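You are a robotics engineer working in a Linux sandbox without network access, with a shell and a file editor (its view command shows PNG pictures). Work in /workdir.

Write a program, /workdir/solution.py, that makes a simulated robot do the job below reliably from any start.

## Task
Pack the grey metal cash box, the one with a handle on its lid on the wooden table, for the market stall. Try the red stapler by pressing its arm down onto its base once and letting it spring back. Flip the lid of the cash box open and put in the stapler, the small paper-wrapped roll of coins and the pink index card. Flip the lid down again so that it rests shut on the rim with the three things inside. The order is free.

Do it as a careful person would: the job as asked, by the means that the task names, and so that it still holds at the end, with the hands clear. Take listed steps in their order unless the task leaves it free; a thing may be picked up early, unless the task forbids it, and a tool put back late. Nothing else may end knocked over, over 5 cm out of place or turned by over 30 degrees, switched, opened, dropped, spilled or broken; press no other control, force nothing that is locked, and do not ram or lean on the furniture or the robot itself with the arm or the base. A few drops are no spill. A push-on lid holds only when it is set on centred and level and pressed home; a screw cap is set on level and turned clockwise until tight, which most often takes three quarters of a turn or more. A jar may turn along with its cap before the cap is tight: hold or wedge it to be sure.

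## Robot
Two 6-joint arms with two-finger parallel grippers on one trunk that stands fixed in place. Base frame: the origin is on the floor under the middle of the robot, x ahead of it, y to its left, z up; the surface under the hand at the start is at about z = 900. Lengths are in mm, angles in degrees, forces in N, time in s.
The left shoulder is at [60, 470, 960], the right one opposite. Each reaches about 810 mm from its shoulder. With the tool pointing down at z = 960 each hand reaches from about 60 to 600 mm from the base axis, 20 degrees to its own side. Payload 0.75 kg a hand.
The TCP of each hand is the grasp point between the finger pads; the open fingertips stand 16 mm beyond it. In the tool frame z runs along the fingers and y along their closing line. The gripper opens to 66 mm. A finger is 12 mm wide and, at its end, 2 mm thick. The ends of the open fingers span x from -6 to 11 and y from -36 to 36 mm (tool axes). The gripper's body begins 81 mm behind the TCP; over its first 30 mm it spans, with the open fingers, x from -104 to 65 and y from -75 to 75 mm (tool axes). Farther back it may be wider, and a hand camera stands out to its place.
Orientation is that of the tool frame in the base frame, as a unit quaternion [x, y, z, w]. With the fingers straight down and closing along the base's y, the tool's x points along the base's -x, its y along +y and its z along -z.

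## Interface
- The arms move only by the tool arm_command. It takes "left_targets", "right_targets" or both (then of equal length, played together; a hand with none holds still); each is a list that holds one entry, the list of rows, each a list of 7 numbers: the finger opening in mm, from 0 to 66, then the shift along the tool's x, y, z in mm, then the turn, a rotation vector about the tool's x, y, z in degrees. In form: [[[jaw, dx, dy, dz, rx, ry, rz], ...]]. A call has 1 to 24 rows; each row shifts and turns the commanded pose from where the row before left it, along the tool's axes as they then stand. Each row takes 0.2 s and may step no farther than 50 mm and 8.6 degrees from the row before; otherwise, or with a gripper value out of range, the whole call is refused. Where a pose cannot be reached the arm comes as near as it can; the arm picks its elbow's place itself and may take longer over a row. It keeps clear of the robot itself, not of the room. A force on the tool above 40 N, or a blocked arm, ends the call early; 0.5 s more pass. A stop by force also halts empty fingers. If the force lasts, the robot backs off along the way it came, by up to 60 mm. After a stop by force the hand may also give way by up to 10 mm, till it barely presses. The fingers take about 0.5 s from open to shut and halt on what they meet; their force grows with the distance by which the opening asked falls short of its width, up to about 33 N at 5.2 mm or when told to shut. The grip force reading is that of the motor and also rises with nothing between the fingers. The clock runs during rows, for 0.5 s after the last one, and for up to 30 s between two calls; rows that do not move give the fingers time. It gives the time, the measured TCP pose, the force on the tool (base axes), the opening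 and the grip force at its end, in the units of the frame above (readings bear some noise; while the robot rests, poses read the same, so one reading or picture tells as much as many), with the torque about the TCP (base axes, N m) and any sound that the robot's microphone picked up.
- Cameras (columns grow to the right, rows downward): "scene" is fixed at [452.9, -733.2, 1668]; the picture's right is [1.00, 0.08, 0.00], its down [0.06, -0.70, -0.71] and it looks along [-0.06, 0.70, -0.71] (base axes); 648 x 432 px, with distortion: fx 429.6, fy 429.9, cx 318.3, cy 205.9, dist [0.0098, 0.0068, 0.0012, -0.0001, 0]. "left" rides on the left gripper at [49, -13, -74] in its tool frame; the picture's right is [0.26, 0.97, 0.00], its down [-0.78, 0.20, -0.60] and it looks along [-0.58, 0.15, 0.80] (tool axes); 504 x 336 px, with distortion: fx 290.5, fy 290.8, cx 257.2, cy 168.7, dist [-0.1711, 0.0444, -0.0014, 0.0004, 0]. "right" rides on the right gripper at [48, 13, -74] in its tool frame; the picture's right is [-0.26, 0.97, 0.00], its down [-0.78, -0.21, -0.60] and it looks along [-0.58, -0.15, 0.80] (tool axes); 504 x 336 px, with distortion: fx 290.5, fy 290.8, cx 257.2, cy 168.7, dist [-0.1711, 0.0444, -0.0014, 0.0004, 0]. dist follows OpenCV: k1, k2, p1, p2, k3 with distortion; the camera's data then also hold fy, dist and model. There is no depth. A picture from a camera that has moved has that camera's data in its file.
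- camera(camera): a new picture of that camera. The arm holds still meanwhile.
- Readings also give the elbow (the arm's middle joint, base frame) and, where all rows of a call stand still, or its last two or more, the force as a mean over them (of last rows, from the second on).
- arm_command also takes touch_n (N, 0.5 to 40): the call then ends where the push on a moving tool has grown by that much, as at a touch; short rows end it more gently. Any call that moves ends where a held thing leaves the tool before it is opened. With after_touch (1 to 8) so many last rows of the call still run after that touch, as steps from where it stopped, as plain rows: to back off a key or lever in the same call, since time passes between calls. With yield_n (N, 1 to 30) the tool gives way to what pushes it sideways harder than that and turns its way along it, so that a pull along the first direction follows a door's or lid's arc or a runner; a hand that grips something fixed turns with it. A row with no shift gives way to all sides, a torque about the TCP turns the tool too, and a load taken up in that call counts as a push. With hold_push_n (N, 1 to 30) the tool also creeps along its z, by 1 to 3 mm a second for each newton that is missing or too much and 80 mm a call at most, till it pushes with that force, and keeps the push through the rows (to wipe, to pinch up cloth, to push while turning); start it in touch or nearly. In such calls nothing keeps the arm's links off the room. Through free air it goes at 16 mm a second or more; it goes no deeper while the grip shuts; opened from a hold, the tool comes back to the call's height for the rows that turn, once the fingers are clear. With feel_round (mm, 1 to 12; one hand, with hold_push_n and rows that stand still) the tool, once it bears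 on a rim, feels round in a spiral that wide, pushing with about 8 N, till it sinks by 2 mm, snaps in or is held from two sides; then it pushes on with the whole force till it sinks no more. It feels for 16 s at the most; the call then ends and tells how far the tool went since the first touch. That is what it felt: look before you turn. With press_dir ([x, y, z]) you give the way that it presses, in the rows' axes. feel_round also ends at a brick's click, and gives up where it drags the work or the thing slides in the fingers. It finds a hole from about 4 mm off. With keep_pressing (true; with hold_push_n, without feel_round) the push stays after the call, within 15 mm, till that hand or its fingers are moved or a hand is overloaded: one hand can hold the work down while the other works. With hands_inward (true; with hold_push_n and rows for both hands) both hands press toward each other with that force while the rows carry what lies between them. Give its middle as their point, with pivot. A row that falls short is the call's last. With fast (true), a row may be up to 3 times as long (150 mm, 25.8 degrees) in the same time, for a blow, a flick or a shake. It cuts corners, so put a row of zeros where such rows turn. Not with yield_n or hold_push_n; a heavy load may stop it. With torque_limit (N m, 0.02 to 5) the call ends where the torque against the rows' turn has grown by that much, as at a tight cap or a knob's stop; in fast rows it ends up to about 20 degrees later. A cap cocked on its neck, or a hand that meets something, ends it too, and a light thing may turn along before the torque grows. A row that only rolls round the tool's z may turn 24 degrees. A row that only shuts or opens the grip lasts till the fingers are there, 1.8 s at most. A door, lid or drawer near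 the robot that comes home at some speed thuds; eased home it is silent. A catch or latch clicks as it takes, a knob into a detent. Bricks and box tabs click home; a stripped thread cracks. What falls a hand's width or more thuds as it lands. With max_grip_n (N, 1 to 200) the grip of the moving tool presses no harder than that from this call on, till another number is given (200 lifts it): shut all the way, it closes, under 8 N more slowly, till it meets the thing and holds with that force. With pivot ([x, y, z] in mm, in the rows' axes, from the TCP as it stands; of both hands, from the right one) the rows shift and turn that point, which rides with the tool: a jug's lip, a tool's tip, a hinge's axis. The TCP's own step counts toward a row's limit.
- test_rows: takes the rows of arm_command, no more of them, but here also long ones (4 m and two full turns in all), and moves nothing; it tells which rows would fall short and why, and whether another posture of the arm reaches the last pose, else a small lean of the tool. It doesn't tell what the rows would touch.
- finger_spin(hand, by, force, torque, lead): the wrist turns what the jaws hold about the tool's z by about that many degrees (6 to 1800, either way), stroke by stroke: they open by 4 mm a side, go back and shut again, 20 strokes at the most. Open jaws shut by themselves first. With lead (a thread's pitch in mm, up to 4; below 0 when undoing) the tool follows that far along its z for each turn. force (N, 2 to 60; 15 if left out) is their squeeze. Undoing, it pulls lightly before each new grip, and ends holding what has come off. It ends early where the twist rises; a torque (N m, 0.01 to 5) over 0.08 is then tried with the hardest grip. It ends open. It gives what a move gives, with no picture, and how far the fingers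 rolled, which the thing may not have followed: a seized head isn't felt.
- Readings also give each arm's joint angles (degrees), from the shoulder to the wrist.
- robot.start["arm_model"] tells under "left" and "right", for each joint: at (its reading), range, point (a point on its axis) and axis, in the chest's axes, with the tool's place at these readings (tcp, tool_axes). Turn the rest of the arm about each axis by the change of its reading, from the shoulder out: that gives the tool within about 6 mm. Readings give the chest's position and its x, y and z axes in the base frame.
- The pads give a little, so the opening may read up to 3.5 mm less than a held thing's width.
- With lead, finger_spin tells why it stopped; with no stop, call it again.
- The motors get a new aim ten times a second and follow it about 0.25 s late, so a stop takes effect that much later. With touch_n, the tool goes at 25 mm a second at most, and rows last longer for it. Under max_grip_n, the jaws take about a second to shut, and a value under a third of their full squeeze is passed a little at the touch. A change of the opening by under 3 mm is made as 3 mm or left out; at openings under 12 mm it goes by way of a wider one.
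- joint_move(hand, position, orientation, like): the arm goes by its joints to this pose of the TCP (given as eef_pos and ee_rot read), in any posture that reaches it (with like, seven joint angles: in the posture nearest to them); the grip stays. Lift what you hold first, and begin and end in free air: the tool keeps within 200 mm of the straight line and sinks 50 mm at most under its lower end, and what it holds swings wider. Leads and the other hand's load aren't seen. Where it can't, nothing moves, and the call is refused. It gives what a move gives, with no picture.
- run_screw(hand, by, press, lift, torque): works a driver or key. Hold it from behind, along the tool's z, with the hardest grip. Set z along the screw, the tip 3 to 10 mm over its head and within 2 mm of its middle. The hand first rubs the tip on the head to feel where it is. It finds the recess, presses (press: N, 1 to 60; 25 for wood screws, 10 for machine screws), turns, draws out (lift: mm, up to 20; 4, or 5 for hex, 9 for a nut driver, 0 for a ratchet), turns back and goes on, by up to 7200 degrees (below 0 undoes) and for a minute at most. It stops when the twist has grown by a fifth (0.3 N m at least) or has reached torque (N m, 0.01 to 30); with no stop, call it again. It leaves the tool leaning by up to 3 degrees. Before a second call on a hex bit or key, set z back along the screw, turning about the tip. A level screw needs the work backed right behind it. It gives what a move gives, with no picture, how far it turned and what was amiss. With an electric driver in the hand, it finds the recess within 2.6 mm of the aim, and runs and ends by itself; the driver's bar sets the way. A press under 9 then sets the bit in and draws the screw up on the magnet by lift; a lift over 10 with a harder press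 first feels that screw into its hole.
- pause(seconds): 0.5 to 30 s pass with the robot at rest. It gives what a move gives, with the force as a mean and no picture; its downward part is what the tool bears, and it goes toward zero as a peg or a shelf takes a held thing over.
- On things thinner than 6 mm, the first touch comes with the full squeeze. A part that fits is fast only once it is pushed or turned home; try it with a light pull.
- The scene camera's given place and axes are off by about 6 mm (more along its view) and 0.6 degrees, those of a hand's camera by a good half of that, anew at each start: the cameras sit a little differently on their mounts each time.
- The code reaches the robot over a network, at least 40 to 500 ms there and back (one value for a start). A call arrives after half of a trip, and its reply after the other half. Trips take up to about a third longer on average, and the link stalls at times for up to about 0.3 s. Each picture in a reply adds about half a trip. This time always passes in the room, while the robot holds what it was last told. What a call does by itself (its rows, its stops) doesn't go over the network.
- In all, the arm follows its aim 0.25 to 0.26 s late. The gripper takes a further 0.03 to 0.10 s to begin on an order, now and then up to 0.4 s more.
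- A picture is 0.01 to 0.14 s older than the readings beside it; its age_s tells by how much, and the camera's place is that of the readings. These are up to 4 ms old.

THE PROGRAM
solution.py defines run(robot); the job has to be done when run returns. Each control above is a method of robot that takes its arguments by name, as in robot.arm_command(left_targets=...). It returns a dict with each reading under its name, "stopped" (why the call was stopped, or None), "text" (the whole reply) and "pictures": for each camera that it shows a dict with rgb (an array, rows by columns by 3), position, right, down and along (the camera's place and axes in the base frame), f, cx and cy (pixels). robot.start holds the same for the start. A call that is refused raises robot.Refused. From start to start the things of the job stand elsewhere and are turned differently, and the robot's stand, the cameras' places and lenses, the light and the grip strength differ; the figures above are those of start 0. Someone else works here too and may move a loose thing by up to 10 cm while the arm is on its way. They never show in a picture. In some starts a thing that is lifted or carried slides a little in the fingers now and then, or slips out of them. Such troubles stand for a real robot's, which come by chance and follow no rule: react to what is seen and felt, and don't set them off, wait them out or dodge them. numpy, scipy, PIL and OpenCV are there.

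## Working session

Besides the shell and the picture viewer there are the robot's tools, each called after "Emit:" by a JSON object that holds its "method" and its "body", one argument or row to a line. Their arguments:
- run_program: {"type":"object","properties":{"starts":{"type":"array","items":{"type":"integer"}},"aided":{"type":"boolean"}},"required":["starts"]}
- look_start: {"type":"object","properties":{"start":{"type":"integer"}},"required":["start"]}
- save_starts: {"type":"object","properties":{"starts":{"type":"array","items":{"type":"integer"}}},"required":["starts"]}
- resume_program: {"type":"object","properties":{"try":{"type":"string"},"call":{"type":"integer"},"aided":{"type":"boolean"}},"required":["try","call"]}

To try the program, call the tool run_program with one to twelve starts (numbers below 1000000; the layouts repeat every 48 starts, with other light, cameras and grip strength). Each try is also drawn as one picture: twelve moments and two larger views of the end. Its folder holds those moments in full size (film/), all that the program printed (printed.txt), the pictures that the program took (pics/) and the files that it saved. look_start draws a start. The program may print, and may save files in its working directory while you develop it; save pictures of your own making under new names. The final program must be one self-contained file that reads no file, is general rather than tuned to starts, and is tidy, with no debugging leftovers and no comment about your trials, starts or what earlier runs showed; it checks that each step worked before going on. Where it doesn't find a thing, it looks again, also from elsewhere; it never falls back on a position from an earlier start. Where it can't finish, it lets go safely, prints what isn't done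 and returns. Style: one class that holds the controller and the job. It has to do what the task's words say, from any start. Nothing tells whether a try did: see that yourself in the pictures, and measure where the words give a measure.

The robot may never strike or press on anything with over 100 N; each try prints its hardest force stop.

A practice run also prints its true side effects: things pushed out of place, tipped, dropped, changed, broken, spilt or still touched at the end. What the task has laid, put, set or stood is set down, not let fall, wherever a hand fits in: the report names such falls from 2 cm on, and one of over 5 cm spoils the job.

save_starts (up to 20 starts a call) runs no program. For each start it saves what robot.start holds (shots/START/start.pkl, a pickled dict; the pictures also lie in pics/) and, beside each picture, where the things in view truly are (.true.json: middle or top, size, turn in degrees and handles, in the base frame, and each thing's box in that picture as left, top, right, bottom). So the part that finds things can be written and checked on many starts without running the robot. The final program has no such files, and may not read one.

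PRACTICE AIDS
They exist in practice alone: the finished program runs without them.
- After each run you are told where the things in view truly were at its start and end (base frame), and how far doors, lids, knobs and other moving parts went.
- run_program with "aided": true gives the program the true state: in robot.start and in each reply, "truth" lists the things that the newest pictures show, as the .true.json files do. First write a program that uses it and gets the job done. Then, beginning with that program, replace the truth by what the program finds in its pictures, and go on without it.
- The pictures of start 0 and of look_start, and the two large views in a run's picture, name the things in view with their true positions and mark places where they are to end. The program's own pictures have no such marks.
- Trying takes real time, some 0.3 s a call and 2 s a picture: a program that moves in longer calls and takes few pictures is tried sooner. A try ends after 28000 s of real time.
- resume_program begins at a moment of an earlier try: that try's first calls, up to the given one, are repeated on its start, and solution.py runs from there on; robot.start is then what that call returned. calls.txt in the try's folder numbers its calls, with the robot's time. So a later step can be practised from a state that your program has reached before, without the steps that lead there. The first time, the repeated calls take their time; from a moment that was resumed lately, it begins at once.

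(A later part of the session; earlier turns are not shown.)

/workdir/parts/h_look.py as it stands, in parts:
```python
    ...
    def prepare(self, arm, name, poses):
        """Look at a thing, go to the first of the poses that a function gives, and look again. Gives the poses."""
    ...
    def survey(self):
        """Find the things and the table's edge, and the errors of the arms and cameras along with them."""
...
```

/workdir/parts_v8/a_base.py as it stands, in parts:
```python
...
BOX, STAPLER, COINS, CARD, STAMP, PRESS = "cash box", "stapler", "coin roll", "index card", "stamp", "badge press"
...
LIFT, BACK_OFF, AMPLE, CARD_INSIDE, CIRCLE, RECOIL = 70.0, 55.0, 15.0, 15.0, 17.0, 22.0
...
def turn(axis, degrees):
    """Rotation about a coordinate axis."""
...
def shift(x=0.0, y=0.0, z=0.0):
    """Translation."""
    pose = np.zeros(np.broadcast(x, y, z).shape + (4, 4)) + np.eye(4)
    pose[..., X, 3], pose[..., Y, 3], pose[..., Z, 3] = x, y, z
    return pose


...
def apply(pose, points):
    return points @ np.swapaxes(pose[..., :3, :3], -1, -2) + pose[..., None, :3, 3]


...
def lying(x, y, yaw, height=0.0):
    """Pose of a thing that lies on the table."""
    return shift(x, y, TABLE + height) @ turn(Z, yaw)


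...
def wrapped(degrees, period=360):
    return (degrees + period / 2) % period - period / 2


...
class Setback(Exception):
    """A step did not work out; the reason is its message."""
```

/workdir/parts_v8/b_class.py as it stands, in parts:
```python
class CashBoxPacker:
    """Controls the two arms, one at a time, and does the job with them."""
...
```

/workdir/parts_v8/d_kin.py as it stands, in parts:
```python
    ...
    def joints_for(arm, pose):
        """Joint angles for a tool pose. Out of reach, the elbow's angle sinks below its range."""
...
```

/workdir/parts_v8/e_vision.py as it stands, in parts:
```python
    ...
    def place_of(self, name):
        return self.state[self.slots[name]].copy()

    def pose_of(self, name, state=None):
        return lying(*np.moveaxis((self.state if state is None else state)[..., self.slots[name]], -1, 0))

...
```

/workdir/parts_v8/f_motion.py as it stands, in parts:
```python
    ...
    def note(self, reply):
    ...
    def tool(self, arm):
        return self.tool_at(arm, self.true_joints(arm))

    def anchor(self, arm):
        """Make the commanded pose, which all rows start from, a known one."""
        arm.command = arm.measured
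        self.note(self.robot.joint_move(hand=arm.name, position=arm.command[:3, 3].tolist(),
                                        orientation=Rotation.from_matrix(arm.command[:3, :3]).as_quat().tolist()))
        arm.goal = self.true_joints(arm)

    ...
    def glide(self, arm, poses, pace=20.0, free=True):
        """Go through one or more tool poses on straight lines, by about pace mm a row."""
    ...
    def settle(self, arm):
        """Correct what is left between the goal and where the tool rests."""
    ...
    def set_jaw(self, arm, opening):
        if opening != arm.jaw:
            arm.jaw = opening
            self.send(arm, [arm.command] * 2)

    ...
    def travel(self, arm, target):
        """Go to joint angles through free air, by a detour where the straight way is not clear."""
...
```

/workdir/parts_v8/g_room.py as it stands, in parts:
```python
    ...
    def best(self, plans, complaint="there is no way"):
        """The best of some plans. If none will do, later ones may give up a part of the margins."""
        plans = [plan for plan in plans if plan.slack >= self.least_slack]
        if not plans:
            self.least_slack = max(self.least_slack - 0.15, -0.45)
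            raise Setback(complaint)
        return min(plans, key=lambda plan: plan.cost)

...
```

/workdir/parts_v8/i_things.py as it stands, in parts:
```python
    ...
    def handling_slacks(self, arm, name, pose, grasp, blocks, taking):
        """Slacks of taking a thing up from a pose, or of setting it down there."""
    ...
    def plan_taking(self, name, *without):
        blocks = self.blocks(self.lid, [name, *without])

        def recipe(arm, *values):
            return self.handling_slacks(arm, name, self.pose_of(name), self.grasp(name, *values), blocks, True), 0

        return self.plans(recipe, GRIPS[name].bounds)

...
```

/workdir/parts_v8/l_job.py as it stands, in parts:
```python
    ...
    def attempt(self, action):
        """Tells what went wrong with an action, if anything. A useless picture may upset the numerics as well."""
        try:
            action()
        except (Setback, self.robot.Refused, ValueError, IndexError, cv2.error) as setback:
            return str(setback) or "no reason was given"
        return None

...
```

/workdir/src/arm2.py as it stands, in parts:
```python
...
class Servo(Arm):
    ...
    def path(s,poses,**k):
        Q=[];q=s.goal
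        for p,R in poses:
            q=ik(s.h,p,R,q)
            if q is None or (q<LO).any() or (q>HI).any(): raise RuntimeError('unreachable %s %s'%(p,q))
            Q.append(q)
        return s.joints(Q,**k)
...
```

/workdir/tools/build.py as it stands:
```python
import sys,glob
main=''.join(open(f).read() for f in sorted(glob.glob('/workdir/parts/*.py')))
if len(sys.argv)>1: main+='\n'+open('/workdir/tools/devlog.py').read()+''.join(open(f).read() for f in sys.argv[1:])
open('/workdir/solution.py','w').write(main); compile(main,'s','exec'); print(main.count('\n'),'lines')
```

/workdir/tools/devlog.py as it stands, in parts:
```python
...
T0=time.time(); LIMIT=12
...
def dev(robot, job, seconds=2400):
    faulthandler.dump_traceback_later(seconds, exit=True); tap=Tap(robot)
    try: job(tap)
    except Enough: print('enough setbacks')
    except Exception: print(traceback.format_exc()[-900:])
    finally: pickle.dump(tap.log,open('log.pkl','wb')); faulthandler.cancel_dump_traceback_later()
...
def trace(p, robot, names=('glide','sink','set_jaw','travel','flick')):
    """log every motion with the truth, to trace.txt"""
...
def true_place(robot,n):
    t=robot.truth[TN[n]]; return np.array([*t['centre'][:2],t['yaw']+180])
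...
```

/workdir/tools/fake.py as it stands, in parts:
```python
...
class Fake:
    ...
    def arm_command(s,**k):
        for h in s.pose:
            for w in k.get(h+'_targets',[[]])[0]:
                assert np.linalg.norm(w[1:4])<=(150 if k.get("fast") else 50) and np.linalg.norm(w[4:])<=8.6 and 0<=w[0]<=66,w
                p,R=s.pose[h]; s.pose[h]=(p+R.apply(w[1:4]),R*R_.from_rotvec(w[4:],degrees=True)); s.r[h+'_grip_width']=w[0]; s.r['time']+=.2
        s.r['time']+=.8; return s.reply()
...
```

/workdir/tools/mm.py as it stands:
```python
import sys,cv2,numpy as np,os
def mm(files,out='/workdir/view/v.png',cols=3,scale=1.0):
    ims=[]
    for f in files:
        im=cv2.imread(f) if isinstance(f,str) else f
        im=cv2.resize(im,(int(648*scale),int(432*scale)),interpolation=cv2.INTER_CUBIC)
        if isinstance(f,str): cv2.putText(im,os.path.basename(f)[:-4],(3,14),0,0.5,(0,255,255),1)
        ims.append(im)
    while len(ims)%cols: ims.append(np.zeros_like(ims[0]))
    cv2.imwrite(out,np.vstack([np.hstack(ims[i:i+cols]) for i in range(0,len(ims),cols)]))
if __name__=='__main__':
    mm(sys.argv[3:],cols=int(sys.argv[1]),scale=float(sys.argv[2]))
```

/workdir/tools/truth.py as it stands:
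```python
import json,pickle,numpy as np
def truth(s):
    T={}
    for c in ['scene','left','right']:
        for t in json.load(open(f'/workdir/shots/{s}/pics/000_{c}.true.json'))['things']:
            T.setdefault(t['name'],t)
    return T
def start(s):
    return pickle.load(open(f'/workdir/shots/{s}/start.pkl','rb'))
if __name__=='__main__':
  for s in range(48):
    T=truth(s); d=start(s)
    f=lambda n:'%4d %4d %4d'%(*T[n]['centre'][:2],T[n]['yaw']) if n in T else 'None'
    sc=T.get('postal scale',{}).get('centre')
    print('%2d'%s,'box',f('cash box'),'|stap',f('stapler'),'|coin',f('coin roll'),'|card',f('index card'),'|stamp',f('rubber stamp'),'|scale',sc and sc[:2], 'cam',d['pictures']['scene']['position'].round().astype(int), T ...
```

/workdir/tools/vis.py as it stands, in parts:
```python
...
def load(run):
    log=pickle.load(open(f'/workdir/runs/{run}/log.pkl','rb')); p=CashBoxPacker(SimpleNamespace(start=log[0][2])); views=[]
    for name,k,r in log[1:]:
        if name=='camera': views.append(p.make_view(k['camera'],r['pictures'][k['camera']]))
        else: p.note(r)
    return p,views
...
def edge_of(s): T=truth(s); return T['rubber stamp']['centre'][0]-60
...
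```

```bash
cd /workdir/tools; cat devlog.py; sed -n 1,60p vis.py; cat t_held.py | head -40
```

```text
import pickle, faulthandler, traceback, time
np.set_printoptions(precision=1, suppress=True, linewidth=200)
T0=time.time(); LIMIT=12
class Enough(Exception): pass
class Tap:
    def __init__(s, robot): s.robot=robot; s.start=robot.start; s.Refused=robot.Refused; s.log=[('start',{},robot.start)]; s.last=robot.start; s.truth={t['name']:t for t in robot.start.get('truth',[])}
    def __getattr__(s, name):
        def call(**k):
            r=getattr(s.robot,name)(**k); s.log.append((name,k,r))
            if name!='camera': s.last=r
            s.truth.update({t['name']:t for t in r.get('truth',[])})
            return r
        return call
def dev(robot, job, seconds=2400):
    faulthandler.dump_traceback_later(seconds, exit=True); tap=Tap(robot)
    try: job(tap)
    except Enough: print('enough setbacks')
    except Exception: print(traceback.format_exc()[-900:])
    finally: pickle.dump(tap.log,open('log.pkl','wb')); faulthandler.cancel_dump_traceback_later()
TN={BOX:'cash box',STAPLER:'stapler',COINS:'coin roll',CARD:'index card',STAMP:'rubber stamp'}
def trace(p, robot, names=('glide','sink','set_jaw','travel','flick')):
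    """log every motion with the truth, to trace.txt"""
    out=open('trace.txt','w'); depth=[0]; p.out=out
    def say(*a): print(len(robot.log)-1,*a,file=out,flush=True)
    def tr(n):
        t=robot.truth.get(TN.get(n)); return None if t is None else np.array([*t['centre'],t['yaw'],t.get('tilt',0)])
    last={}
    def wrap(name):
        f=getattr(p,name)
        def g(arm,*a,**k):
            depth[0]+=1
            try: return f(arm,*a,**k)
            finally:
                depth[0]-=1; r=robot.last; T=robot.truth; s=''
                now={n[:4]:tr(n).astype(int).tolist() for n in TN if tr(n) is not None}
                now.update(lid=T.get('cash box lid',{}).get('now'),arm=T.get('stapler arm',{}).get('now'))
                for n,v in now.items():
                    if last.get(n)!=v: s+=' %s%s'%(n,str(v).replace(', ',','))
                last.update(now)
                if depth[0]==0 or s or r.get('heard'): say(' '*depth[0]+name,arm.name[0],p.tool(arm)[:3,3].round().astype(int),'e',(p.tool(arm)-p.tool_at(arm,arm.goal))[:3,3].round().astype(int),'F',np.round(r[arm.name+'_ft_force']).astype(int),'el%d'%arm.read[2],'w',arm.width,s,r.get('heard',''),(r.get('stopped') or '')[:60])
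        setattr(p,name,g)
    for n in names: wrap(n)
    ob=p.observe
    def observe(view,wanted=None):
        shown=ob(view,wanted); s=''
        for n in {wanted or BOX,BOX}:
            t=tr(n)
            if t is not None:
                e=p.place_of(n)-[t[0],t[1],t[3]+180]; e[2]=wrapped(e[2],p.things[n].period if n!=BOX else 360); s+=' %s%s'%(n[:4],e)
        say('  see',view.name[0],wanted,shown,s,'lid',p.lid); return shown
    p.observe=observe
    def step(name):
        f=getattr(p,name)
        def g(*a,**k):
            say('>>',name,*[x if isinstance(x,str) else x.round() if isinstance(x,np.ndarray) and x.size<4 else '' for x in a],'t=%d cpu=%d real=%d'%(robot.last['time'],time.process_time(),time.time()-T0))
            if name in SAVED: save(p,robot)
            if name=='recover':
                depth.append(1)
                if len(depth)>LIMIT+1: raise Enough()
            try: return f(*a,**k)
            except Setback as e: say('<< SETBACK',name,e); raise
        setattr(p,name,g)
    for n in ('survey','try_stapler','pack','open_lid','slide_box','set_aside','drag_card','take','put','shut_lid','press_home','recover','rediscover','inspect','park'): step(n)
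    def tell(name):
        f=getattr(p,name)
        def g(*a):
            r=f(*a); say('  ',name,r,'true lid',robot.truth.get('cash box lid',{}).get('now')); return r
        setattr(p,name,g)
    for n in ('seam_shows','lid_shows_shut','overlap','likeness'): tell(n)
    at=p.attempt
    def attempt(action):
        def g():
            try: action()
            except (ValueError,IndexError,cv2.error): print(traceback.format_exc()[-700:]); raise
        return at(g)
    p.attempt=attempt
    me=p.measure_edge
    def measure_edge(*a):
        me(*a); t=tr(STAMP); c=tr(CARD)
        if t is not None and c is not None: say('  edge %.1f, card inside %.1f true %.1f'%(p.edge,p.place_of(CARD)[0]-p.edge,c[0]-t[0]+60))
    p.measure_edge=measure_edge
SAVED=('try_stapler','open_lid','pack','shut_lid','slide_box')
def save(p, robot, name='state'):
    keep={k:v for k,v in vars(p).items() if k not in('robot','out') and not callable(v)}
    pickle.dump((keep,robot.truth),open('%s_%d.pkl'%(name,len(robot.log)-1),'wb'))
def restore(robot, path):
    p=CashBoxPacker.__new__(CashBoxPacker); keep,truth=pickle.load(open(path,'rb')); vars(p).update(keep); p.robot=robot
    robot.truth={**truth,**robot.truth}; p.note(robot.start); return p
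def true_place(robot,n):
    t=robot.truth[TN[n]]; return np.array([*t['centre'][:2],t['yaw']+180])
def go_on(p):
    p.anchor=p.anchor; sv=p.survey; p.survey=lambda:None; p.work()
import sys,pickle,time,glob; sys.path[:0]=['/workdir/tools']
from truth import *
from mm import mm
exec(''.join(open(f).read() for f in sorted(glob.glob('/workdir/parts/*.py'))))
np.set_printoptions(precision=1,suppress=True,linewidth=220)
NAMES={BOX:'cash box',STAPLER:'stapler',COINS:'coin roll',CARD:'index card',STAMP:'rubber stamp'}
def tp(T,n):
    if n==PRESS: return tp(T,STAMP)*[1,1,0]+[355,70,0]
    t=T[NAMES[n]]; return np.array([*t['centre'][:2],t['yaw']+180.])
def err(p,T,n,per=180): d=p-tp(T,n); d[2]=wrapped(d[2],per); return d
def draw(v,view,mask=False):
    im=view.rgb[...,::-1].copy()
    if mask: im[...,0]+=60*view.hidden
    im=im.clip(0,255).astype(np.uint8)
    for o,c,pts,px,n in v.thing_samples(view)+(v.finger_samples(view) if view.name!='scene' and view.jaw>60 else []):
        for u in px: cv2.circle(im,tuple(np.round(u*16).astype(int).tolist()),12,(0,255,0),-1,cv2.LINE_AA,4)
    for n in(COINS,STAMP):
        if v.things[n].found:
            for u in v.pixels(view,apply(inverse(v.camera_pose(view))@v.pose_of(n),v.things[n].parts[0])): cv2.circle(im,tuple(np.round(u*16).astype(int).tolist()),12,(255,255,0),-1,cv2.LINE_AA,4)
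    return im
def load(run):
    log=pickle.load(open(f'/workdir/runs/{run}/log.pkl','rb')); p=CashBoxPacker(SimpleNamespace(start=log[0][2])); views=[]
    for name,k,r in log[1:]:
        if name=='camera': views.append(p.make_view(k['camera'],r['pictures'][k['camera']]))
        else: p.note(r)
    return p,views
S13=[0,7,39,12,36,38,25,18,44,22,17,35]
def edge_of(s): T=truth(s); return T['rubber stamp']['centre'][0]-60
def fmt(e): return '%5.1f %5.1f %5.1f'%tuple(e)
"""pink near the fingers' plane in hand pictures: with the card held (first picture in put) and with other loads"""
from vis import *
import os,re
ims=[]
for run in sorted(r for r in os.listdir('/workdir/runs') if r[:3] in sys.argv[1].split(',')):
    log=pickle.load(open(f'/workdir/runs/{run}/log.pkl','rb')); L=open(f'/workdir/runs/{run}/trace.txt').read().split('\n')
    name=None; p=CashBoxPacker(SimpleNamespace(start=log[0][2])); out=''
    for l in L:
        if '>> take' in l: name=next(n for n in PACKED if n in l)
        if '>> put' in l and name==CARD:
            c=int(l.split()[0])
            while log[c][0]!='camera': c+=1
            p.note(log[c-1][2]); cam=log[c][1]['camera']
            if p.arms[cam].width>6: continue
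            v=p.make_view(cam,log[c][2]['pictures'][cam])
            pts=np.stack(np.broadcast_arrays(np.arange(-40,41,4.)[:,None],np.arange(-20,21,1.)[None],40),-1)
            pink=p.sample(v.maps['pink'],p.pixels(v,apply(inverse(v.mount),pts)))
            out+=' %d %s w%.1f pink %.2f'%(c,cam[0],p.arms[cam].width,np.median(pink.sum(1)))
            im=np.ascontiguousarray(v.rgb[...,::-1].astype(np.uint8)); cv2.putText(im,f'{run[9:]}:{c}',(3,24),0,0.9,(0,255,255),2); ims.append(im)
    print(run,out)
mm(ims[:25],cols=5,scale=0.5)
```

```bash
cd /workdir/tools; cat > t_coin.py <<'E'
"""every grip of the coin roll: geometry and outcome"""
from vis import *
import os,re
rows=[]
for run in sorted(r for r in os.listdir('/workdir/runs') if r[:3]>='029' and r[:3] not in('046',) and os.path.exists(f'/workdir/runs/{r}/trace.txt') and os.path.exists(f'/workdir/runs/{r}/log.pkl')):
    L=open(f'/workdir/runs/{run}/trace.txt').read().split('\n'); log=None
    for i,l in enumerate(L):
        if '>> take' in l and 'coin' in l:
            for j in range(i+1,len(L)):
                if '>> put' in L[j] or 'SETBACK' in L[j] or not L[j]: break
                m=re.match(r'(\d+) +set_jaw (\w) \[([^\]]*)\] e \[([^\]]*)\] F \[([^\]]*)\].* w ([\d.]+)',L[j])
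                if m and 15<float(m[6])<31:
                    log=log or pickle.load(open(f'/workdir/runs/{run}/log.pkl','rb'))
                    c=int(m[1]); hand={'l':'left','r':'right'}[m[2]]; pos=np.array(m[3].split(),float)
                    T={}
                    for _,_,r in log[:c+1]: T.update({t['name']:t for t in r.get('truth',[])})
                    if 'coin roll' not in T: break
                    coin=T['coin roll']; R=Rotation.from_quat(log[c][2][hand+'_ee_rot']).as_matrix()
                    rel=R.T@(np.array(coin['centre'])-pos)
                    lost=False; ws=[]
                    for n,k,r in log[c:]:
                        if n=='camera': continue
                        if 'left the tool' in (r.get('stopped') or ''): lost=True; break
                        tg=k.get(hand+'_targets')
                        if tg and tg[0][0][0]>5: break
                        ws.append(r[hand+'_grip_width'])
                    axis=turn(Z,coin['yaw'])[:3,0]
                    rows.append((run,c,lost,rel,np.degrees(np.arcsin(abs(R[2,1]))),np.degrees(np.arcsin(abs(axis@R[:,2]))),np.degrees(np.arcsin(abs(axis@R[:,1]))),ws[0],ws[-1],log[c][2][hand+'_grasp_force'],pos[2]))
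                    break
pickle.dump(rows,open('/tmp/coin.pkl','wb'))
print(len(rows))
for r in sorted(rows,key=lambda r:-r[3][2]):
    if r[2] or r[3][2]>12.5: print(r[0],r[1],'LOST' if r[2] else '    ',r[3],'roll %.0f pitch %.0f skew %.0f w %.1f %.1f F %.0f z %.0f'%r[4:])
z=np.array([r[3][2] for r in rows]); print(np.percentile(z,[5,25,50,75,95]))
E
OMP_NUM_THREADS=1 python3 t_coin.py
```

```text
103
039_start39 128      [ 9.4  0.5 18.6] roll 23 pitch 40 skew 2 w 23.4 23.4 F 33 z 920
038_start7 133      [ 8.1 -1.5 18.1] roll 24 pitch 39 skew 3 w 23.7 23.4 F 24 z 922
040_start49 162 LOST [14.   0.8 17.2] roll 20 pitch 36 skew 5 w 24.6 24.6 F 33 z 919
047_start33 254      [12.4  1.7 16.2] roll 16 pitch 27 skew 1 w 24.6 24.6 F 33 z 921
047_start3 286      [-0.7 -1.8 15.1] roll 22 pitch 24 skew 1 w 25.1 24.8 F 27 z 924
041_start74 276      [-2.7 -6.  14.8] roll 21 pitch 25 skew 6 w 23.2 23.2 F 33 z 922
047_start33 231 LOST [10.1  0.6 14.7] roll 5 pitch 39 skew 1 w 27.5 27.5 F 33 z 917
047_start39 348      [14.9 -2.  14.5] roll 3 pitch 38 skew 0 w 26.2 26.2 F 33 z 915
038_start11 187      [ 6.2 -3.7 13.5] roll 13 pitch 27 skew 3 w 25.9 25.9 F 33 z 920
042_start82 184 LOST [ 5.6 -0.7 13.4] roll 20 pitch 32 skew 1 w 25.0 25.0 F 30 z 921
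042_start88 130 LOST [ 5.8 -1.3 13.3] roll 24 pitch 15 skew 1 w 23.4 23.4 F 33 z 924
041_start77 141      [ 6.9  1.2 13.2] roll 23 pitch 12 skew 1 w 23.7 23.3 F 33 z 923
047_start3 244      [ 1.7  0.7 13. ] roll 21 pitch 26 skew 1 w 25.1 24.8 F 27 z 922
042_start93 184 LOST [ 0.1 -6.  11.5] roll 18 pitch 25 skew 1 w 25.2 25.2 F 33 z 921
[ 4.7  7.   9.  11.  14.8]
```

```bash
cd /workdir/tools; cat > t_coin2.py <<'E'
from vis import *
rows=pickle.load(open('/tmp/coin.pkl','rb'))
out=[]
for run,c,lost,rel,roll,pitch,skew,w0,w1,F,z in rows:
    log=pickle.load(open(f'/workdir/runs/{run}/log.pkl','rb'))
    hand='left' if 'left_targets' in log[c][1] else 'right'
    R=Rotation.from_quat(log[c][2][hand+'_ee_rot']).as_matrix()
    corners=np.array([(-2.2,0,16),(7.8,0,16)])@R.T
    d=(912.5-(z+corners[:,2].min()))/np.cos(np.radians(roll))
    out.append((d,run,lost,roll,pitch,w0,w1,log[c-1][2][hand+'_ft_force'][2],hand))
for o in sorted(out)[:30]: print('%.1f %s %s roll %.0f pitch %.0f w %.1f %.1f Fz %.0f %s'%o)
print([ '%.1f'%o[0] for o in out if o[2]])
r=np.array([o[3] for o in out]); l=np.array([o[2] for o in out])
for a,b in((0,5),(5,10),(10,15),(15,18),(18,30)): k=(r>=a)&(r<b); print(a,b,k.sum(),l[k].sum())
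E
OMP_NUM_THREADS=1 python3 t_coin2.py; cd ..; grep -h -A1 "^[0-9]* sink" runs/04[0-7]*/trace.txt | grep "sink.* w 0.0" | sed -e 's/  */ /g' -e 's/\[ /[/' | awk '{print $6}' | tr -d ']' | sort -n | uniq -c | tr '\n' ';'
```

```text
3.5 042_start88 True roll 24 pitch 15 w 23.4 23.4 Fz 10 right
3.5 038_start7 False roll 24 pitch 39 w 23.7 23.4 Fz 9 right
4.1 039_start39 False roll 27 pitch 17 w 23.7 23.4 Fz 6 left
4.1 040_start54 False roll 24 pitch 25 w 23.5 23.3 Fz 13 right
4.7 041_start77 False roll 23 pitch 12 w 23.7 23.3 Fz 0 right
5.0 045_start135 False roll 24 pitch 4 w 23.3 23.3 Fz 6 right
5.1 041_start69 False roll 16 pitch 0 w 25.0 25.0 Fz 7 right
5.2 039_start39 False roll 24 pitch 23 w 23.4 23.4 Fz 12 right
5.2 047_start3 False roll 21 pitch 26 w 25.1 24.8 Fz 1 right
5.3 039_start39 False roll 23 pitch 40 w 23.4 23.4 Fz 1 left
5.4 047_start3 False roll 22 pitch 24 w 25.1 24.8 Fz 3 right
5.5 047_start38 False roll 19 pitch 24 w 24.5 24.5 Fz 8 right
5.6 045_start149 False roll 15 pitch 24 w 24.6 23.3 Fz 0 right
5.6 042_start82 True roll 20 pitch 32 w 25.0 25.0 Fz -2 right
5.6 042_start552 False roll 18 pitch 19 w 23.5 23.3 Fz 9 right
5.7 042_start82 False roll 19 pitch 20 w 25.8 23.3 Fz 12 right
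6.0 042_start86 False roll 16 pitch 39 w 25.4 25.0 Fz 10 right
6.0 047_start40 False roll 21 pitch 9 w 23.2 23.2 Fz 4 right
6.0 047_start39 False roll 25 pitch 4 w 23.4 23.4 Fz 8 right
6.2 042_start88 False roll 14 pitch 38 w 26.4 26.4 Fz 2 right
6.4 047_start3 False roll 22 pitch 21 w 23.9 23.6 Fz 4 right
6.4 047_start33 False roll 16 pitch 27 w 24.6 24.6 Fz 4 right
6.4 042_start93 True roll 18 pitch 25 w 25.2 25.2 Fz -2 right
6.7 047_start33 False roll 20 pitch 25 w 23.4 23.4 Fz 17 right
6.7 047_start38 False roll 15 pitch 34 w 25.2 25.2 Fz 15 right
6.8 041_start76 False roll 12 pitch 33 w 25.5 23.2 Fz 8 right
6.8 042_start81 False roll 17 pitch 26 w 23.5 23.5 Fz 8 right
6.9 040_start61 False roll 14 pitch 5 w 25.6 25.6 Fz 7 right
6.9 038_start11 False roll 13 pitch 20 w 25.5 23.1 Fz 14 right
6.9 040_start50 False roll 13 pitch 21 w 25.8 25.5 Fz 6 left
['7.5', '5.6', '3.5', '6.4', '9.3']
0 5 35 1
5 10 17 0
10 15 16 0
15 18 12 1
18 30 23 3
      8 915;     28 916;     93 917;     11 918;      8 919;      2 920;      2 922;      2 955;      1 956;      1 996;      3 997;      1 998;
```

```bash
cd /workdir; ls runs/048_start119/pics | grep png | tr '\n' ' '; echo; ls runs/048_start114/pics | grep png | tr '\n' ' '; cat tools/mont.py | head -30; cat tools/mm.py
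```

```text
000_left.png 000_right.png 000_scene.png 003_scene.png 005_left.png 008_left.png 012_right.png 014_right.png 016_right.png 020_right.png 021_scene.png 025_right.png 031_right.png 036_right.png 049_right.png 051_right.png 055_right.png 059_right.png 061_right.png 064_right.png 065_scene.png 080_right.png 084_right.png 085_scene.png 090_right.png 091_scene.png 111_right.png 112_scene.png 114_right.png 115_scene.png 119_right.png 120_scene.png 123_right.png 129_right.png 130_scene.png 134_left.png 137_left.png 149_left.png 152_left.png 154_left.png 167_left.png 172_right.png 176_right.png 181_right.png 187_right.png 188_scene.png 202_right.png 203_scene.png 205_right.png 209_right.png 212_right.png 223_right.png 226_right.png 227_scene.png 229_right.png 230_scene.png 232_right.png 236_right.png 242_right.png 246_right.png 248_right.png 251_right.png 252_scene.png 260_right.png 261_scene.png 264_right.png 265_scene.png 269_right.png 270_scene.png 284_right.png 285_scene.png 288_right.png 289_scene.png 293_right.png 294_scene.png 312_right.png 313_scene.png 
000_left.png 000_right.png 000_scene.png 003_scene.png 005_left.png 008_left.png 009_scene.png 011_left.png 014_left.png 015_scene.png 017_left.png 020_left.png 024_right.png 027_right.png 029_right.png 034_left.png 035_scene.png 037_left.png 043_left.png 048_left.png 061_right.png 064_right.png 068_right.png 079_right.png 082_right.png 083_scene.png 087_right.png 093_right.png 097_right.png 103_right.png 105_scene.png 120_right.png 125_left.png 127_left.png 133_left.png 142_left.png 143_scene.png 146_left.png 148_left.png 153_left.png 162_left.png 164_left.png 167_left.png 175_left.png 176_scene.png 180_right.png 183_right.png 189_right.png 198_right.png 199_scene.png 210_right.png 214_left.png 219_left.png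 222_left.png 230_left.png 231_scene.png 244_left.png 247_left.png 248_scene.png 250_left.png 251_scene.png 270_left.png 271_scene.png 274_left.png 278_left.png 281_left.png 284_left.png 287_left.png 289_left.png 290_scene.png 299_left.png 301_left.png 302_scene.png 308_left.png 309_scene.png 313_left.png 318_left.png 319_scene.png 322_left.png 325_left.png 336_left.png 338_left.png 343_left.png 354_left.png 357_left.png 359_left.png 363_left.png 371_left.png 372_scene.png 387_left.png 388_scene.png 391_left.png 393_left.png 396_left.png 403_left.png 404_scene.png 415_left.png 416_scene.png 419_left.png 422_left.png 425_left.png 428_left.png 430_left.png 435_left.png 436_scene.png 446_left.png 447_scene.png 450_left.png 451_scene.png 456_left.png 457_scene.png 469_left.png 470_scene.png 472_left.png 473_scene.png 476_left.png 477_scene.png 494_left.png 495_scene.png import cv2,numpy as np
for g in range(0,48,6):
    ims=[]
    for s in range(g,g+6):
        im=cv2.imread(f'shots/{s}/pics/000_scene.png')
        cv2.putText(im,str(s),(5,25),0,0.9,(0,255,255),2)
        ims.append(im)
    cv2.imwrite(f'view/m{g}.png',np.vstack([np.hstack(ims[0:3]),np.hstack(ims[3:6])]))
import sys,cv2,numpy as np,os
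def mm(files,out='/workdir/view/v.png',cols=3,scale=1.0):
    ims=[]
    for f in files:
        im=cv2.imread(f) if isinstance(f,str) else f
        im=cv2.resize(im,(int(648*scale),int(432*scale)),interpolation=cv2.INTER_CUBIC)
        if isinstance(f,str): cv2.putText(im,os.path.basename(f)[:-4],(3,14),0,0.5,(0,255,255),1)
        ims.append(im)
    while len(ims)%cols: ims.append(np.zeros_like(ims[0]))
    cv2.imwrite(out,np.vstack([np.hstack(ims[i:i+cols]) for i in range(0,len(ims),cols)]))
if __name__=='__main__':
    mm(sys.argv[3:],cols=int(sys.argv[1]),scale=float(sys.argv[2]))
```

```bash
cd /workdir/runs/048_start119/pics; python3 ../../../tools/mm.py 4 0.7 205_right.png 209_right.png 212_right.png 223_right.png ../../048_start114/pics/{061,064,068,079,087,093,097,103}_right.png; cd /workdir; python3 - <<'E'
import json,numpy as np
for f in ['119/pics/212','114/pics/068','114/pics/097']:
    j=json.load(open(f'runs/048_start{f}_right.json'))
    C=np.array([j['right'],j['down'],j['along']]).T
    M=np.array([[-0.26, 0.97, 0.00],[-0.78, -0.21, -0.60],[-0.58, -0.15, 0.80]]).T
    R=C@M.T; print(f,'roll',np.degrees(np.arcsin(R[2,1])),'pitch',np.degrees(np.arcsin(R[2,0])))
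E
```

```text
119/pics/212 roll -3.3586537390598 pitch -9.30326170140848
114/pics/068 roll -8.167877510504184 pitch 20.83242837931863
114/pics/097 roll 7.7494836166207905 pitch 10.601669991271894
```

View /workdir/view/v.png

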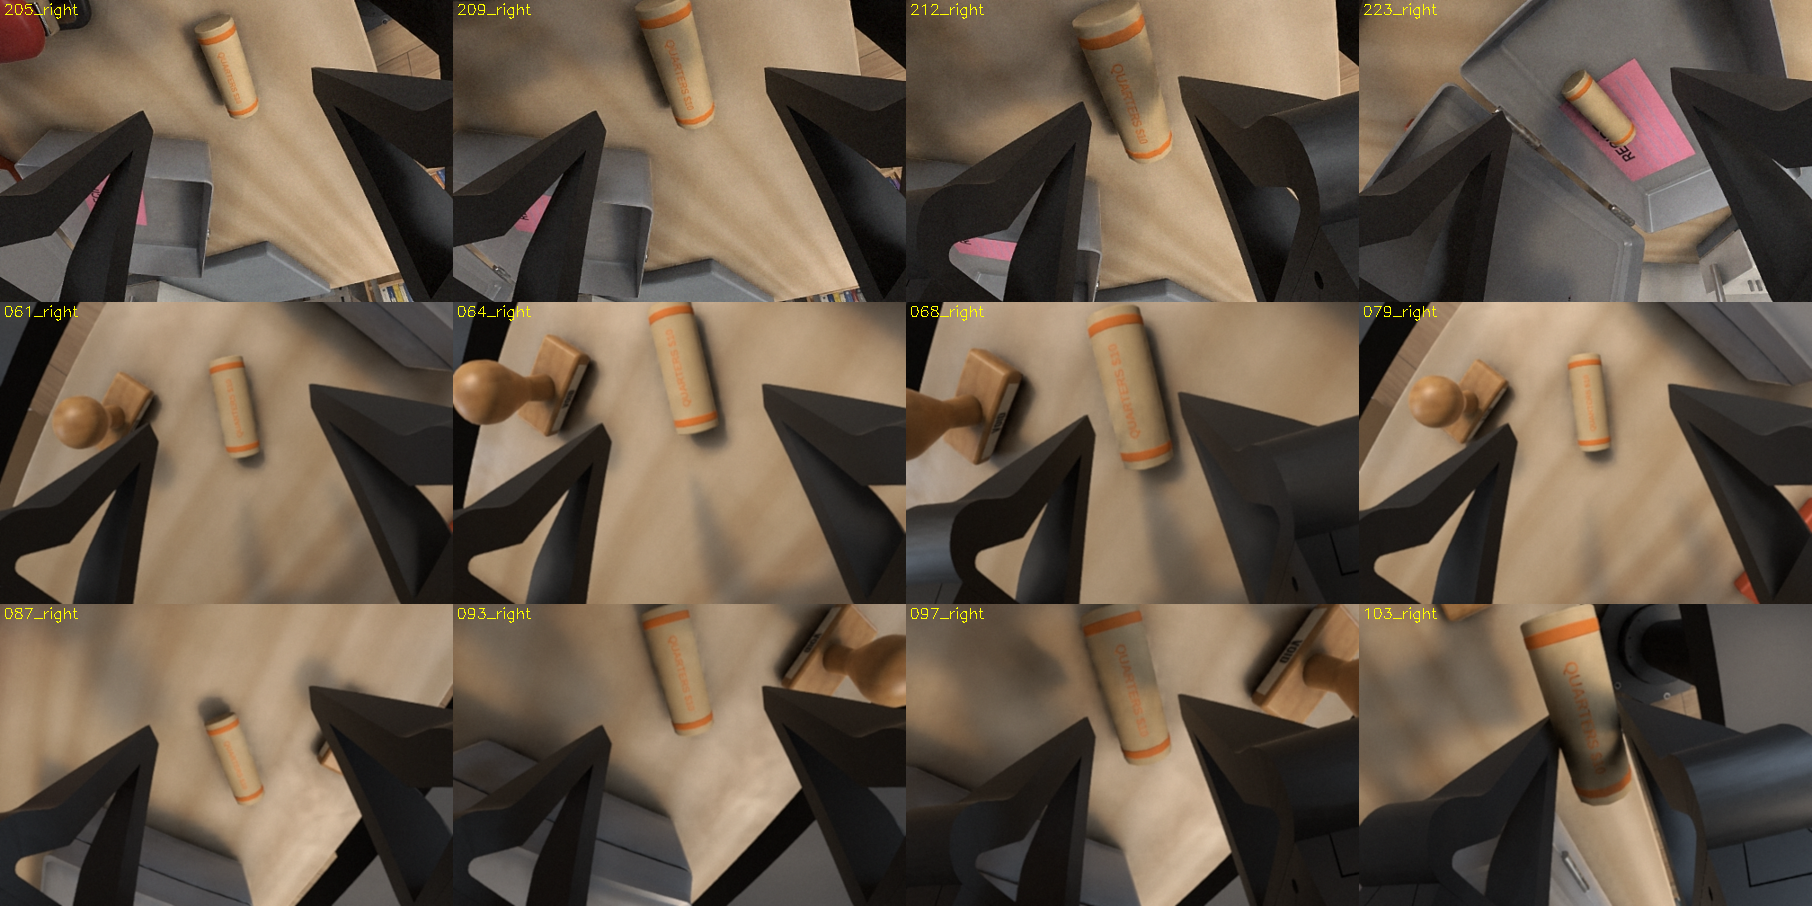

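```bash
cd /workdir/tools; cat > t_coin3.py <<'E'
from vis import *
rows=pickle.load(open('/tmp/coin.pkl','rb'))
out=[]
for run,c,lost,rel,roll,pitch,skew,w0,w1,F,z in rows:
    log=pickle.load(open(f'/workdir/runs/{run}/log.pkl','rb'))
    hand='left' if 'left_targets' in log[c][1] else 'right'
    T={}; seq=[]
    for i,(n,k,r) in enumerate(log[:c+14]):
        T.update({t['name']:t for t in r.get('truth',[])})
        if i>=c-1 and n!='camera':
            tg=k.get(hand+'_targets')
            if i>c and tg and tg[0][0][0]>5: break
            e='%.1f/%d'%(r[hand+'_grip_width'],T['coin roll'].get('tilt',0))
            if not seq or abs(float(seq[-1].split('/')[0])-r[hand+'_grip_width'])>0.15 or abs(int(seq[-1].split('/')[1])-T['coin roll'].get('tilt',0))>4: seq.append(e)
    out.append((roll,pitch,F,run[:3]+'_'+run[9:],' '.join(seq[1:]),'LOST' if lost else ''))
for o in sorted(out): print('%2.0f %2.0f F%.0f %s %s %s'%o)
print(T['coin roll'])
E
OMP_NUM_THREADS=1 python3 t_coin3.py
```

```text
 0  1 F33 040_60 24.8/3 24.4/4 
 0  4 F28 039_22 26.4/1 
 0 11 F33 039_0 26.3/0 
 0  1 F33 041_74 26.2/0 
 1 10 F31 041_71 26.3/0 
 1  5 F33 040_60 26.4/0 26.4/5 26.4/0 
 1  1 F27 044_104 25.4/4 25.1/6 24.2/11 
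 1 14 F27 044_102 26.2/0 
 1  0 F26 040_56 26.2/0 
 1 25 F31 039_17 26.1/0 
 1  0 F33 042_90 26.3/0 
 1  8 F33 042_89 25.2/6 
 1 34 F34 042_90 26.3/0 26.3/63 26.3/2 
 1  1 F23 041_75 24.5/1 
 1  9 F32 042_85 26.2/0 26.0/3 
 1 15 F28 047_22 26.2/0 26.2/9 
 1 15 F33 042_89 26.1/0 
 1 15 F33 041_68 26.2/0 
 1 38 F33 045_140 26.2/0 
 1  4 F28 041_79 26.3/0 
 2  4 F23 041_64 26.5/1 26.1/1 25.4/3 
 2  2 F29 041_67 26.1/0 
 2  2 F33 041_76 26.1/0 
 2 38 F33 045_135 26.3/0 26.3/82 26.3/11 26.3/1 
 2  2 F26 040_56 26.2/0 
 2  0 F33 039_25 26.1/0 
 3 13 F33 039_25 26.3/0 
 3  1 F33 041_78 26.2/0 
 3  0 F33 042_85 26.2/0 
 3  7 F29 041_67 25.7/3 25.4/3 
 3 38 F33 047_39 26.2/0 26.2/60 26.2/1 
 3 13 F23 044_96 25.8/0 25.2/4 
 4  1 F27 044_104 25.7/0 25.4/1 25.1/3 24.5/8 
 5  5 F33 041_78 26.2/0 
 5 39 F33 047_33 27.5/61 0.0/62 LOST
 5 17 F34 044_105 25.8/0 
 5 23 F21 039_15 26.3/0 26.3/27 26.3/1 
 5 10 F29 042_95 25.9/0 24.1/11 
 6  0 F22 047_21 25.8/0 25.5/0 
 6 10 F32 040_66 25.5/1 
 6 13 F33 045_140 25.9/0 25.9/18 25.9/0 
 7  8 F33 040_62 26.0/1 24.2/9 24.0/12 23.5/15 
 8  4 F20 038_15 25.9/0 25.7/0 25.5/2 
 8 23 F33 039_9 26.1/1 
 8 28 F33 040_49 26.1/0 
 8 21 F32 040_84 25.6/0 
 9 28 F23 045_155 25.8/1 25.8/59 25.8/1 
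 9 17 F27 040_50 26.0/1 25.8/1 
 9 40 F31 039_17 25.8/1 
 9 19 F28 040_58 25.8/0 
10 15 F33 045_600 25.6/0 23.4/16 23.2/17 
10  1 F33 040_61 25.3/1 25.0/2 24.6/5 24.0/8 
10 18 F23 040_52 26.2/0 
11 19 F29 045_154 23.9/10 
11  8 F27 041_79 26.0/0 
12 19 F33 044_106 24.3/7 24.1/8 
12 33 F33 041_76 25.5/0 24.9/4 23.2/15 
13 27 F33 038_11 25.9/0 
13 34 F33 047_32 25.3/1 25.3/8 
13 20 F33 038_11 25.5/0 25.2/5 
13 21 F26 040_50 25.8/0 25.5/1 
14  5 F33 040_61 25.6/0 25.6/17 25.6/1 
14 39 F33 045_150 25.3/0 25.3/45 24.9/4 23.2/12 
14 28 F33 039_44 25.5/0 
14 38 F33 042_88 26.4/62 
14 10 F33 042_94 23.2/11 
15 23 F34 042_83 25.2/0 
15 34 F33 047_38 25.2/1 25.2/47 
15 24 F32 040_53 25.2/0 
15 29 F33 040_62 25.5/0 23.5/43 23.2/16 
15 19 F26 044_101 25.4/0 
15 24 F32 045_149 24.6/1 23.3/13 
16 27 F33 042_93 26.8/118 
16  9 F23 041_75 25.5/0 25.3/30 25.3/2 
16 27 F33 047_33 24.6/73 
16 39 F22 042_86 25.4/0 25.4/72 25.4/1 
16  0 F32 041_69 25.0/1 
17 26 F28 042_81 23.5/12 
18 29 F33 047_32 23.2/11 
18 25 F33 042_93 25.2/0 0.0/118 LOST
18 19 F33 042_552 23.5/3 23.3/5 
19 14 F26 047_40 23.4/170 
19 20 F31 042_82 25.8/61 23.3/46 
19 24 F33 047_38 24.5/70 
20 25 F33 047_33 23.4/10 
20 36 F33 040_49 24.6/0 0.0/0 LOST
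20 32 F30 042_82 25.0/0 0.0/62 LOST
21 29 F33 041_80 23.5/11 23.5/50 23.5/12 
21  9 F25 047_40 23.2/6 
21 25 F33 041_74 23.2/10 
21 26 F27 047_3 25.1/64 
22 24 F27 047_3 25.1/64 24.8/64 
22 10 F29 045_125 23.7/1 23.5/1 
22 21 F27 047_3 23.9/2 23.6/4 
23 12 F33 041_77 23.7/1 23.3/5 
23 40 F33 039_39 23.4/1 23.4/82 23.4/2 
24 15 F33 042_88 23.4/2 0.0/62 LOST
24 23 F32 039_39 23.4/3 23.4/59 23.4/3 
24  4 F33 045_135 23.3/3 
24 25 F28 040_54 23.5/3 23.3/6 
24 39 F24 038_7 23.7/2 23.7/72 23.7/2 23.4/3 
25  4 F34 047_39 23.4/3 
27 17 F32 039_39 23.7/1 23.5/3 
{'name': 'coin roll', 'centre': [548.0, -180.0, 916.0], 'size': [70.0, 27.0, 25.0], 'yaw': -115.0, 'tilt': 180, 'foot_top_z': [904.0, 929.0]}
```

```bash
cd /workdir; cat > exp/c1.py <<'E'
def run(robot):
    def job(robot):
        p=CashBoxPacker(robot)
        for arm in p.arms.values(): p.anchor(arm)
        p.survey()
        rng=np.random.default_rng(int(abs(robot.start['right_eef_pos'][0]*1000+robot.start['pictures']['scene']['position'][0]*100)))
        plan=p.best(p.plan_taking(COINS)); arm=plan.arm
        grasp=p.grasp(COINS,*plan.values)
        p.prepare(arm,COINS,lambda:[p.pose_of(COINS)@grasp@shift(z=-BACK_OFF)])
        home=p.place_of(COINS); off=home-true_place(robot,COINS); off[2]=wrapped(off[2],180)
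        home[0]=max(home[0],p.edge+70)
        blocks=p.blocks(0,[COINS]); out=open('cycles.txt','w'); n=0; lostn=0
        def state():
            t=robot.truth['coin roll']; tool=p.tool(arm); low=apply(tool,np.array([(-2.2,0,16),(7.8,0,16)]))[:,2].min()
            return '%.1f/%.1f/%d'%(arm.width,t['centre'][2]-low,t.get('tilt',0))
        while n<42 and time.time()-T0<2300:
            t=robot.truth['coin roll']
            if t['centre'][2]<905: print('fell off'); break
            pl=true_place(robot,COINS)+off; pl[2]=home[2]+wrapped(pl[2]-home[2],180); p.state[p.slots[COINS]]=pl
            for _ in range(300):
                v=np.array([rng.uniform(-4,4),rng.uniform(-36,36),rng.uniform(-29,29),rng.uniform(0,1)])
                g=p.grasp(COINS,*v[:,None])
                s=p.handling_slacks(arm,COINS,p.pose_of(COINS),g,blocks,True)+p.handling_slacks(arm,COINS,lying(*home),g,blocks,True)
                if min(np.min(x) for x in s)>0.1 and abs(p.joints_for(arm,p.pose_of(COINS)@g[0])-arm.read)[5]<130: break
            else: print('no grasp'); break
            deep=rng.choice([0,5]); force=rng.choice([200,14]); tool=p.pose_of(COINS)@g[0]; S=[]; face=t.get('tilt',0); n+=1
            try:
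                p.travel(arm,p.joints_for(arm,tool@shift(z=-BACK_OFF)))
                arm.jaw=37
                p.glide(arm,tool@shift(z=-25)); p.settle(arm); p.glide(arm,tool,8,False)
                if deep: p.glide(arm,shift(z=-deep)@tool,free=False)
                arm.jaw=0
                p.note(robot.arm_command(**{arm.name+'_targets':[[[0.]*7]*2]},max_grip_n=float(force))); S.append(state())
                p.glide(arm,shift(z=LIFT)@tool,12); S.append(state())
                if arm.width<15: raise Setback('gone')
                back=lying(*home)@g[0]
                p.glide(arm,[shift(z=130)@tool,shift(z=LIFT)@tool@turn(Z,12),shift(z=130)@back@turn(Z,-12),shift(z=LIFT)@back],30); S.append(state())
                p.glide(arm,shift(z=30)@back,12)
                p.note(robot.pause(seconds=4)); S.append(state())
                if arm.width<15: raise Setback('gone')
                p.glide(arm,shift(z=1)@back,6,False); res='ok'
            except Setback as e: res='LOST' if arm.width<15 else 'other:'+str(e)[:60].replace(' ','_'); lostn+=1
            print('%.0f %.0f %d %d %d %s'%(v[2],v[1],deep,force,face,res),*S,file=out,flush=True)
            p.set_jaw(arm,37); p.attempt(partial(p.glide,arm,p.tool(arm)@shift(z=-BACK_OFF),free=False))
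            del robot.log[1:]
        print(n,'cycles',lostn,'lost')
    dev(robot,job,4200)
E
python3 tools/build.py exp/c1.py; cd tools; python3 - <<'E'
from vis import *
o=[]
for s in range(48):
    T=truth(s)
    if 'coin roll' not in T or 'rubber stamp' not in T: continue
    c=np.array(T['coin roll']['centre'][:2])
    d=[np.linalg.norm(c-T[n]['centre'][:2])-r for n,r in(('stapler',70),('cash box',130),('rubber stamp',35))]
    o.append((min(d),s,c,c[0]-edge_of(s)))
for x in sorted(o,key=lambda x:-x[0])[:16]: print(x)
E
```

```text
2174 lines
(np.float64(128.11039206623224), 16, array([ 331., -316.]), np.float64(41.0))
(np.float64(123.49161721840034), 9, array([ 347., -165.]), np.float64(57.0))
(np.float64(121.77172200229319), 21, array([ 311., -271.]), np.float64(21.0))
(np.float64(119.84203960134857), 7, array([ 384., -240.]), np.float64(44.0))
(np.float64(118.75955254877661), 34, array([ 321., -229.]), np.float64(31.0))
(np.float64(116.28844877500853), 38, array([ 324., -178.]), np.float64(34.0))
(np.float64(114.2199772011711), 22, array([ 358., -332.]), np.float64(68.0))
(np.float64(111.66091947189145), 23, array([ 383., -332.]), np.float64(93.0))
(np.float64(105.8900280360537), 37, array([ 327., -241.]), np.float64(37.0))
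(np.float64(96.01991062736045), 5, array([ 410., -199.]), np.float64(20.0))
(np.float64(82.04244858046701), 27, array([ 366., -122.]), np.float64(26.0))
(np.float64(81.74749113035554), 31, array([ 316., -183.]), np.float64(26.0))
(np.float64(81.10340218959993), 47, array([ 372., -366.]), np.float64(82.0))
(np.float64(76.34437234875102), 41, array([334., -13.]), np.float64(44.0))
(np.float64(74.38464243210744), 32, array([ 392., -229.]), np.float64(102.0))
(np.float64(73.85311203635843), 46, array([ 370., -171.]), np.float64(80.0))
```

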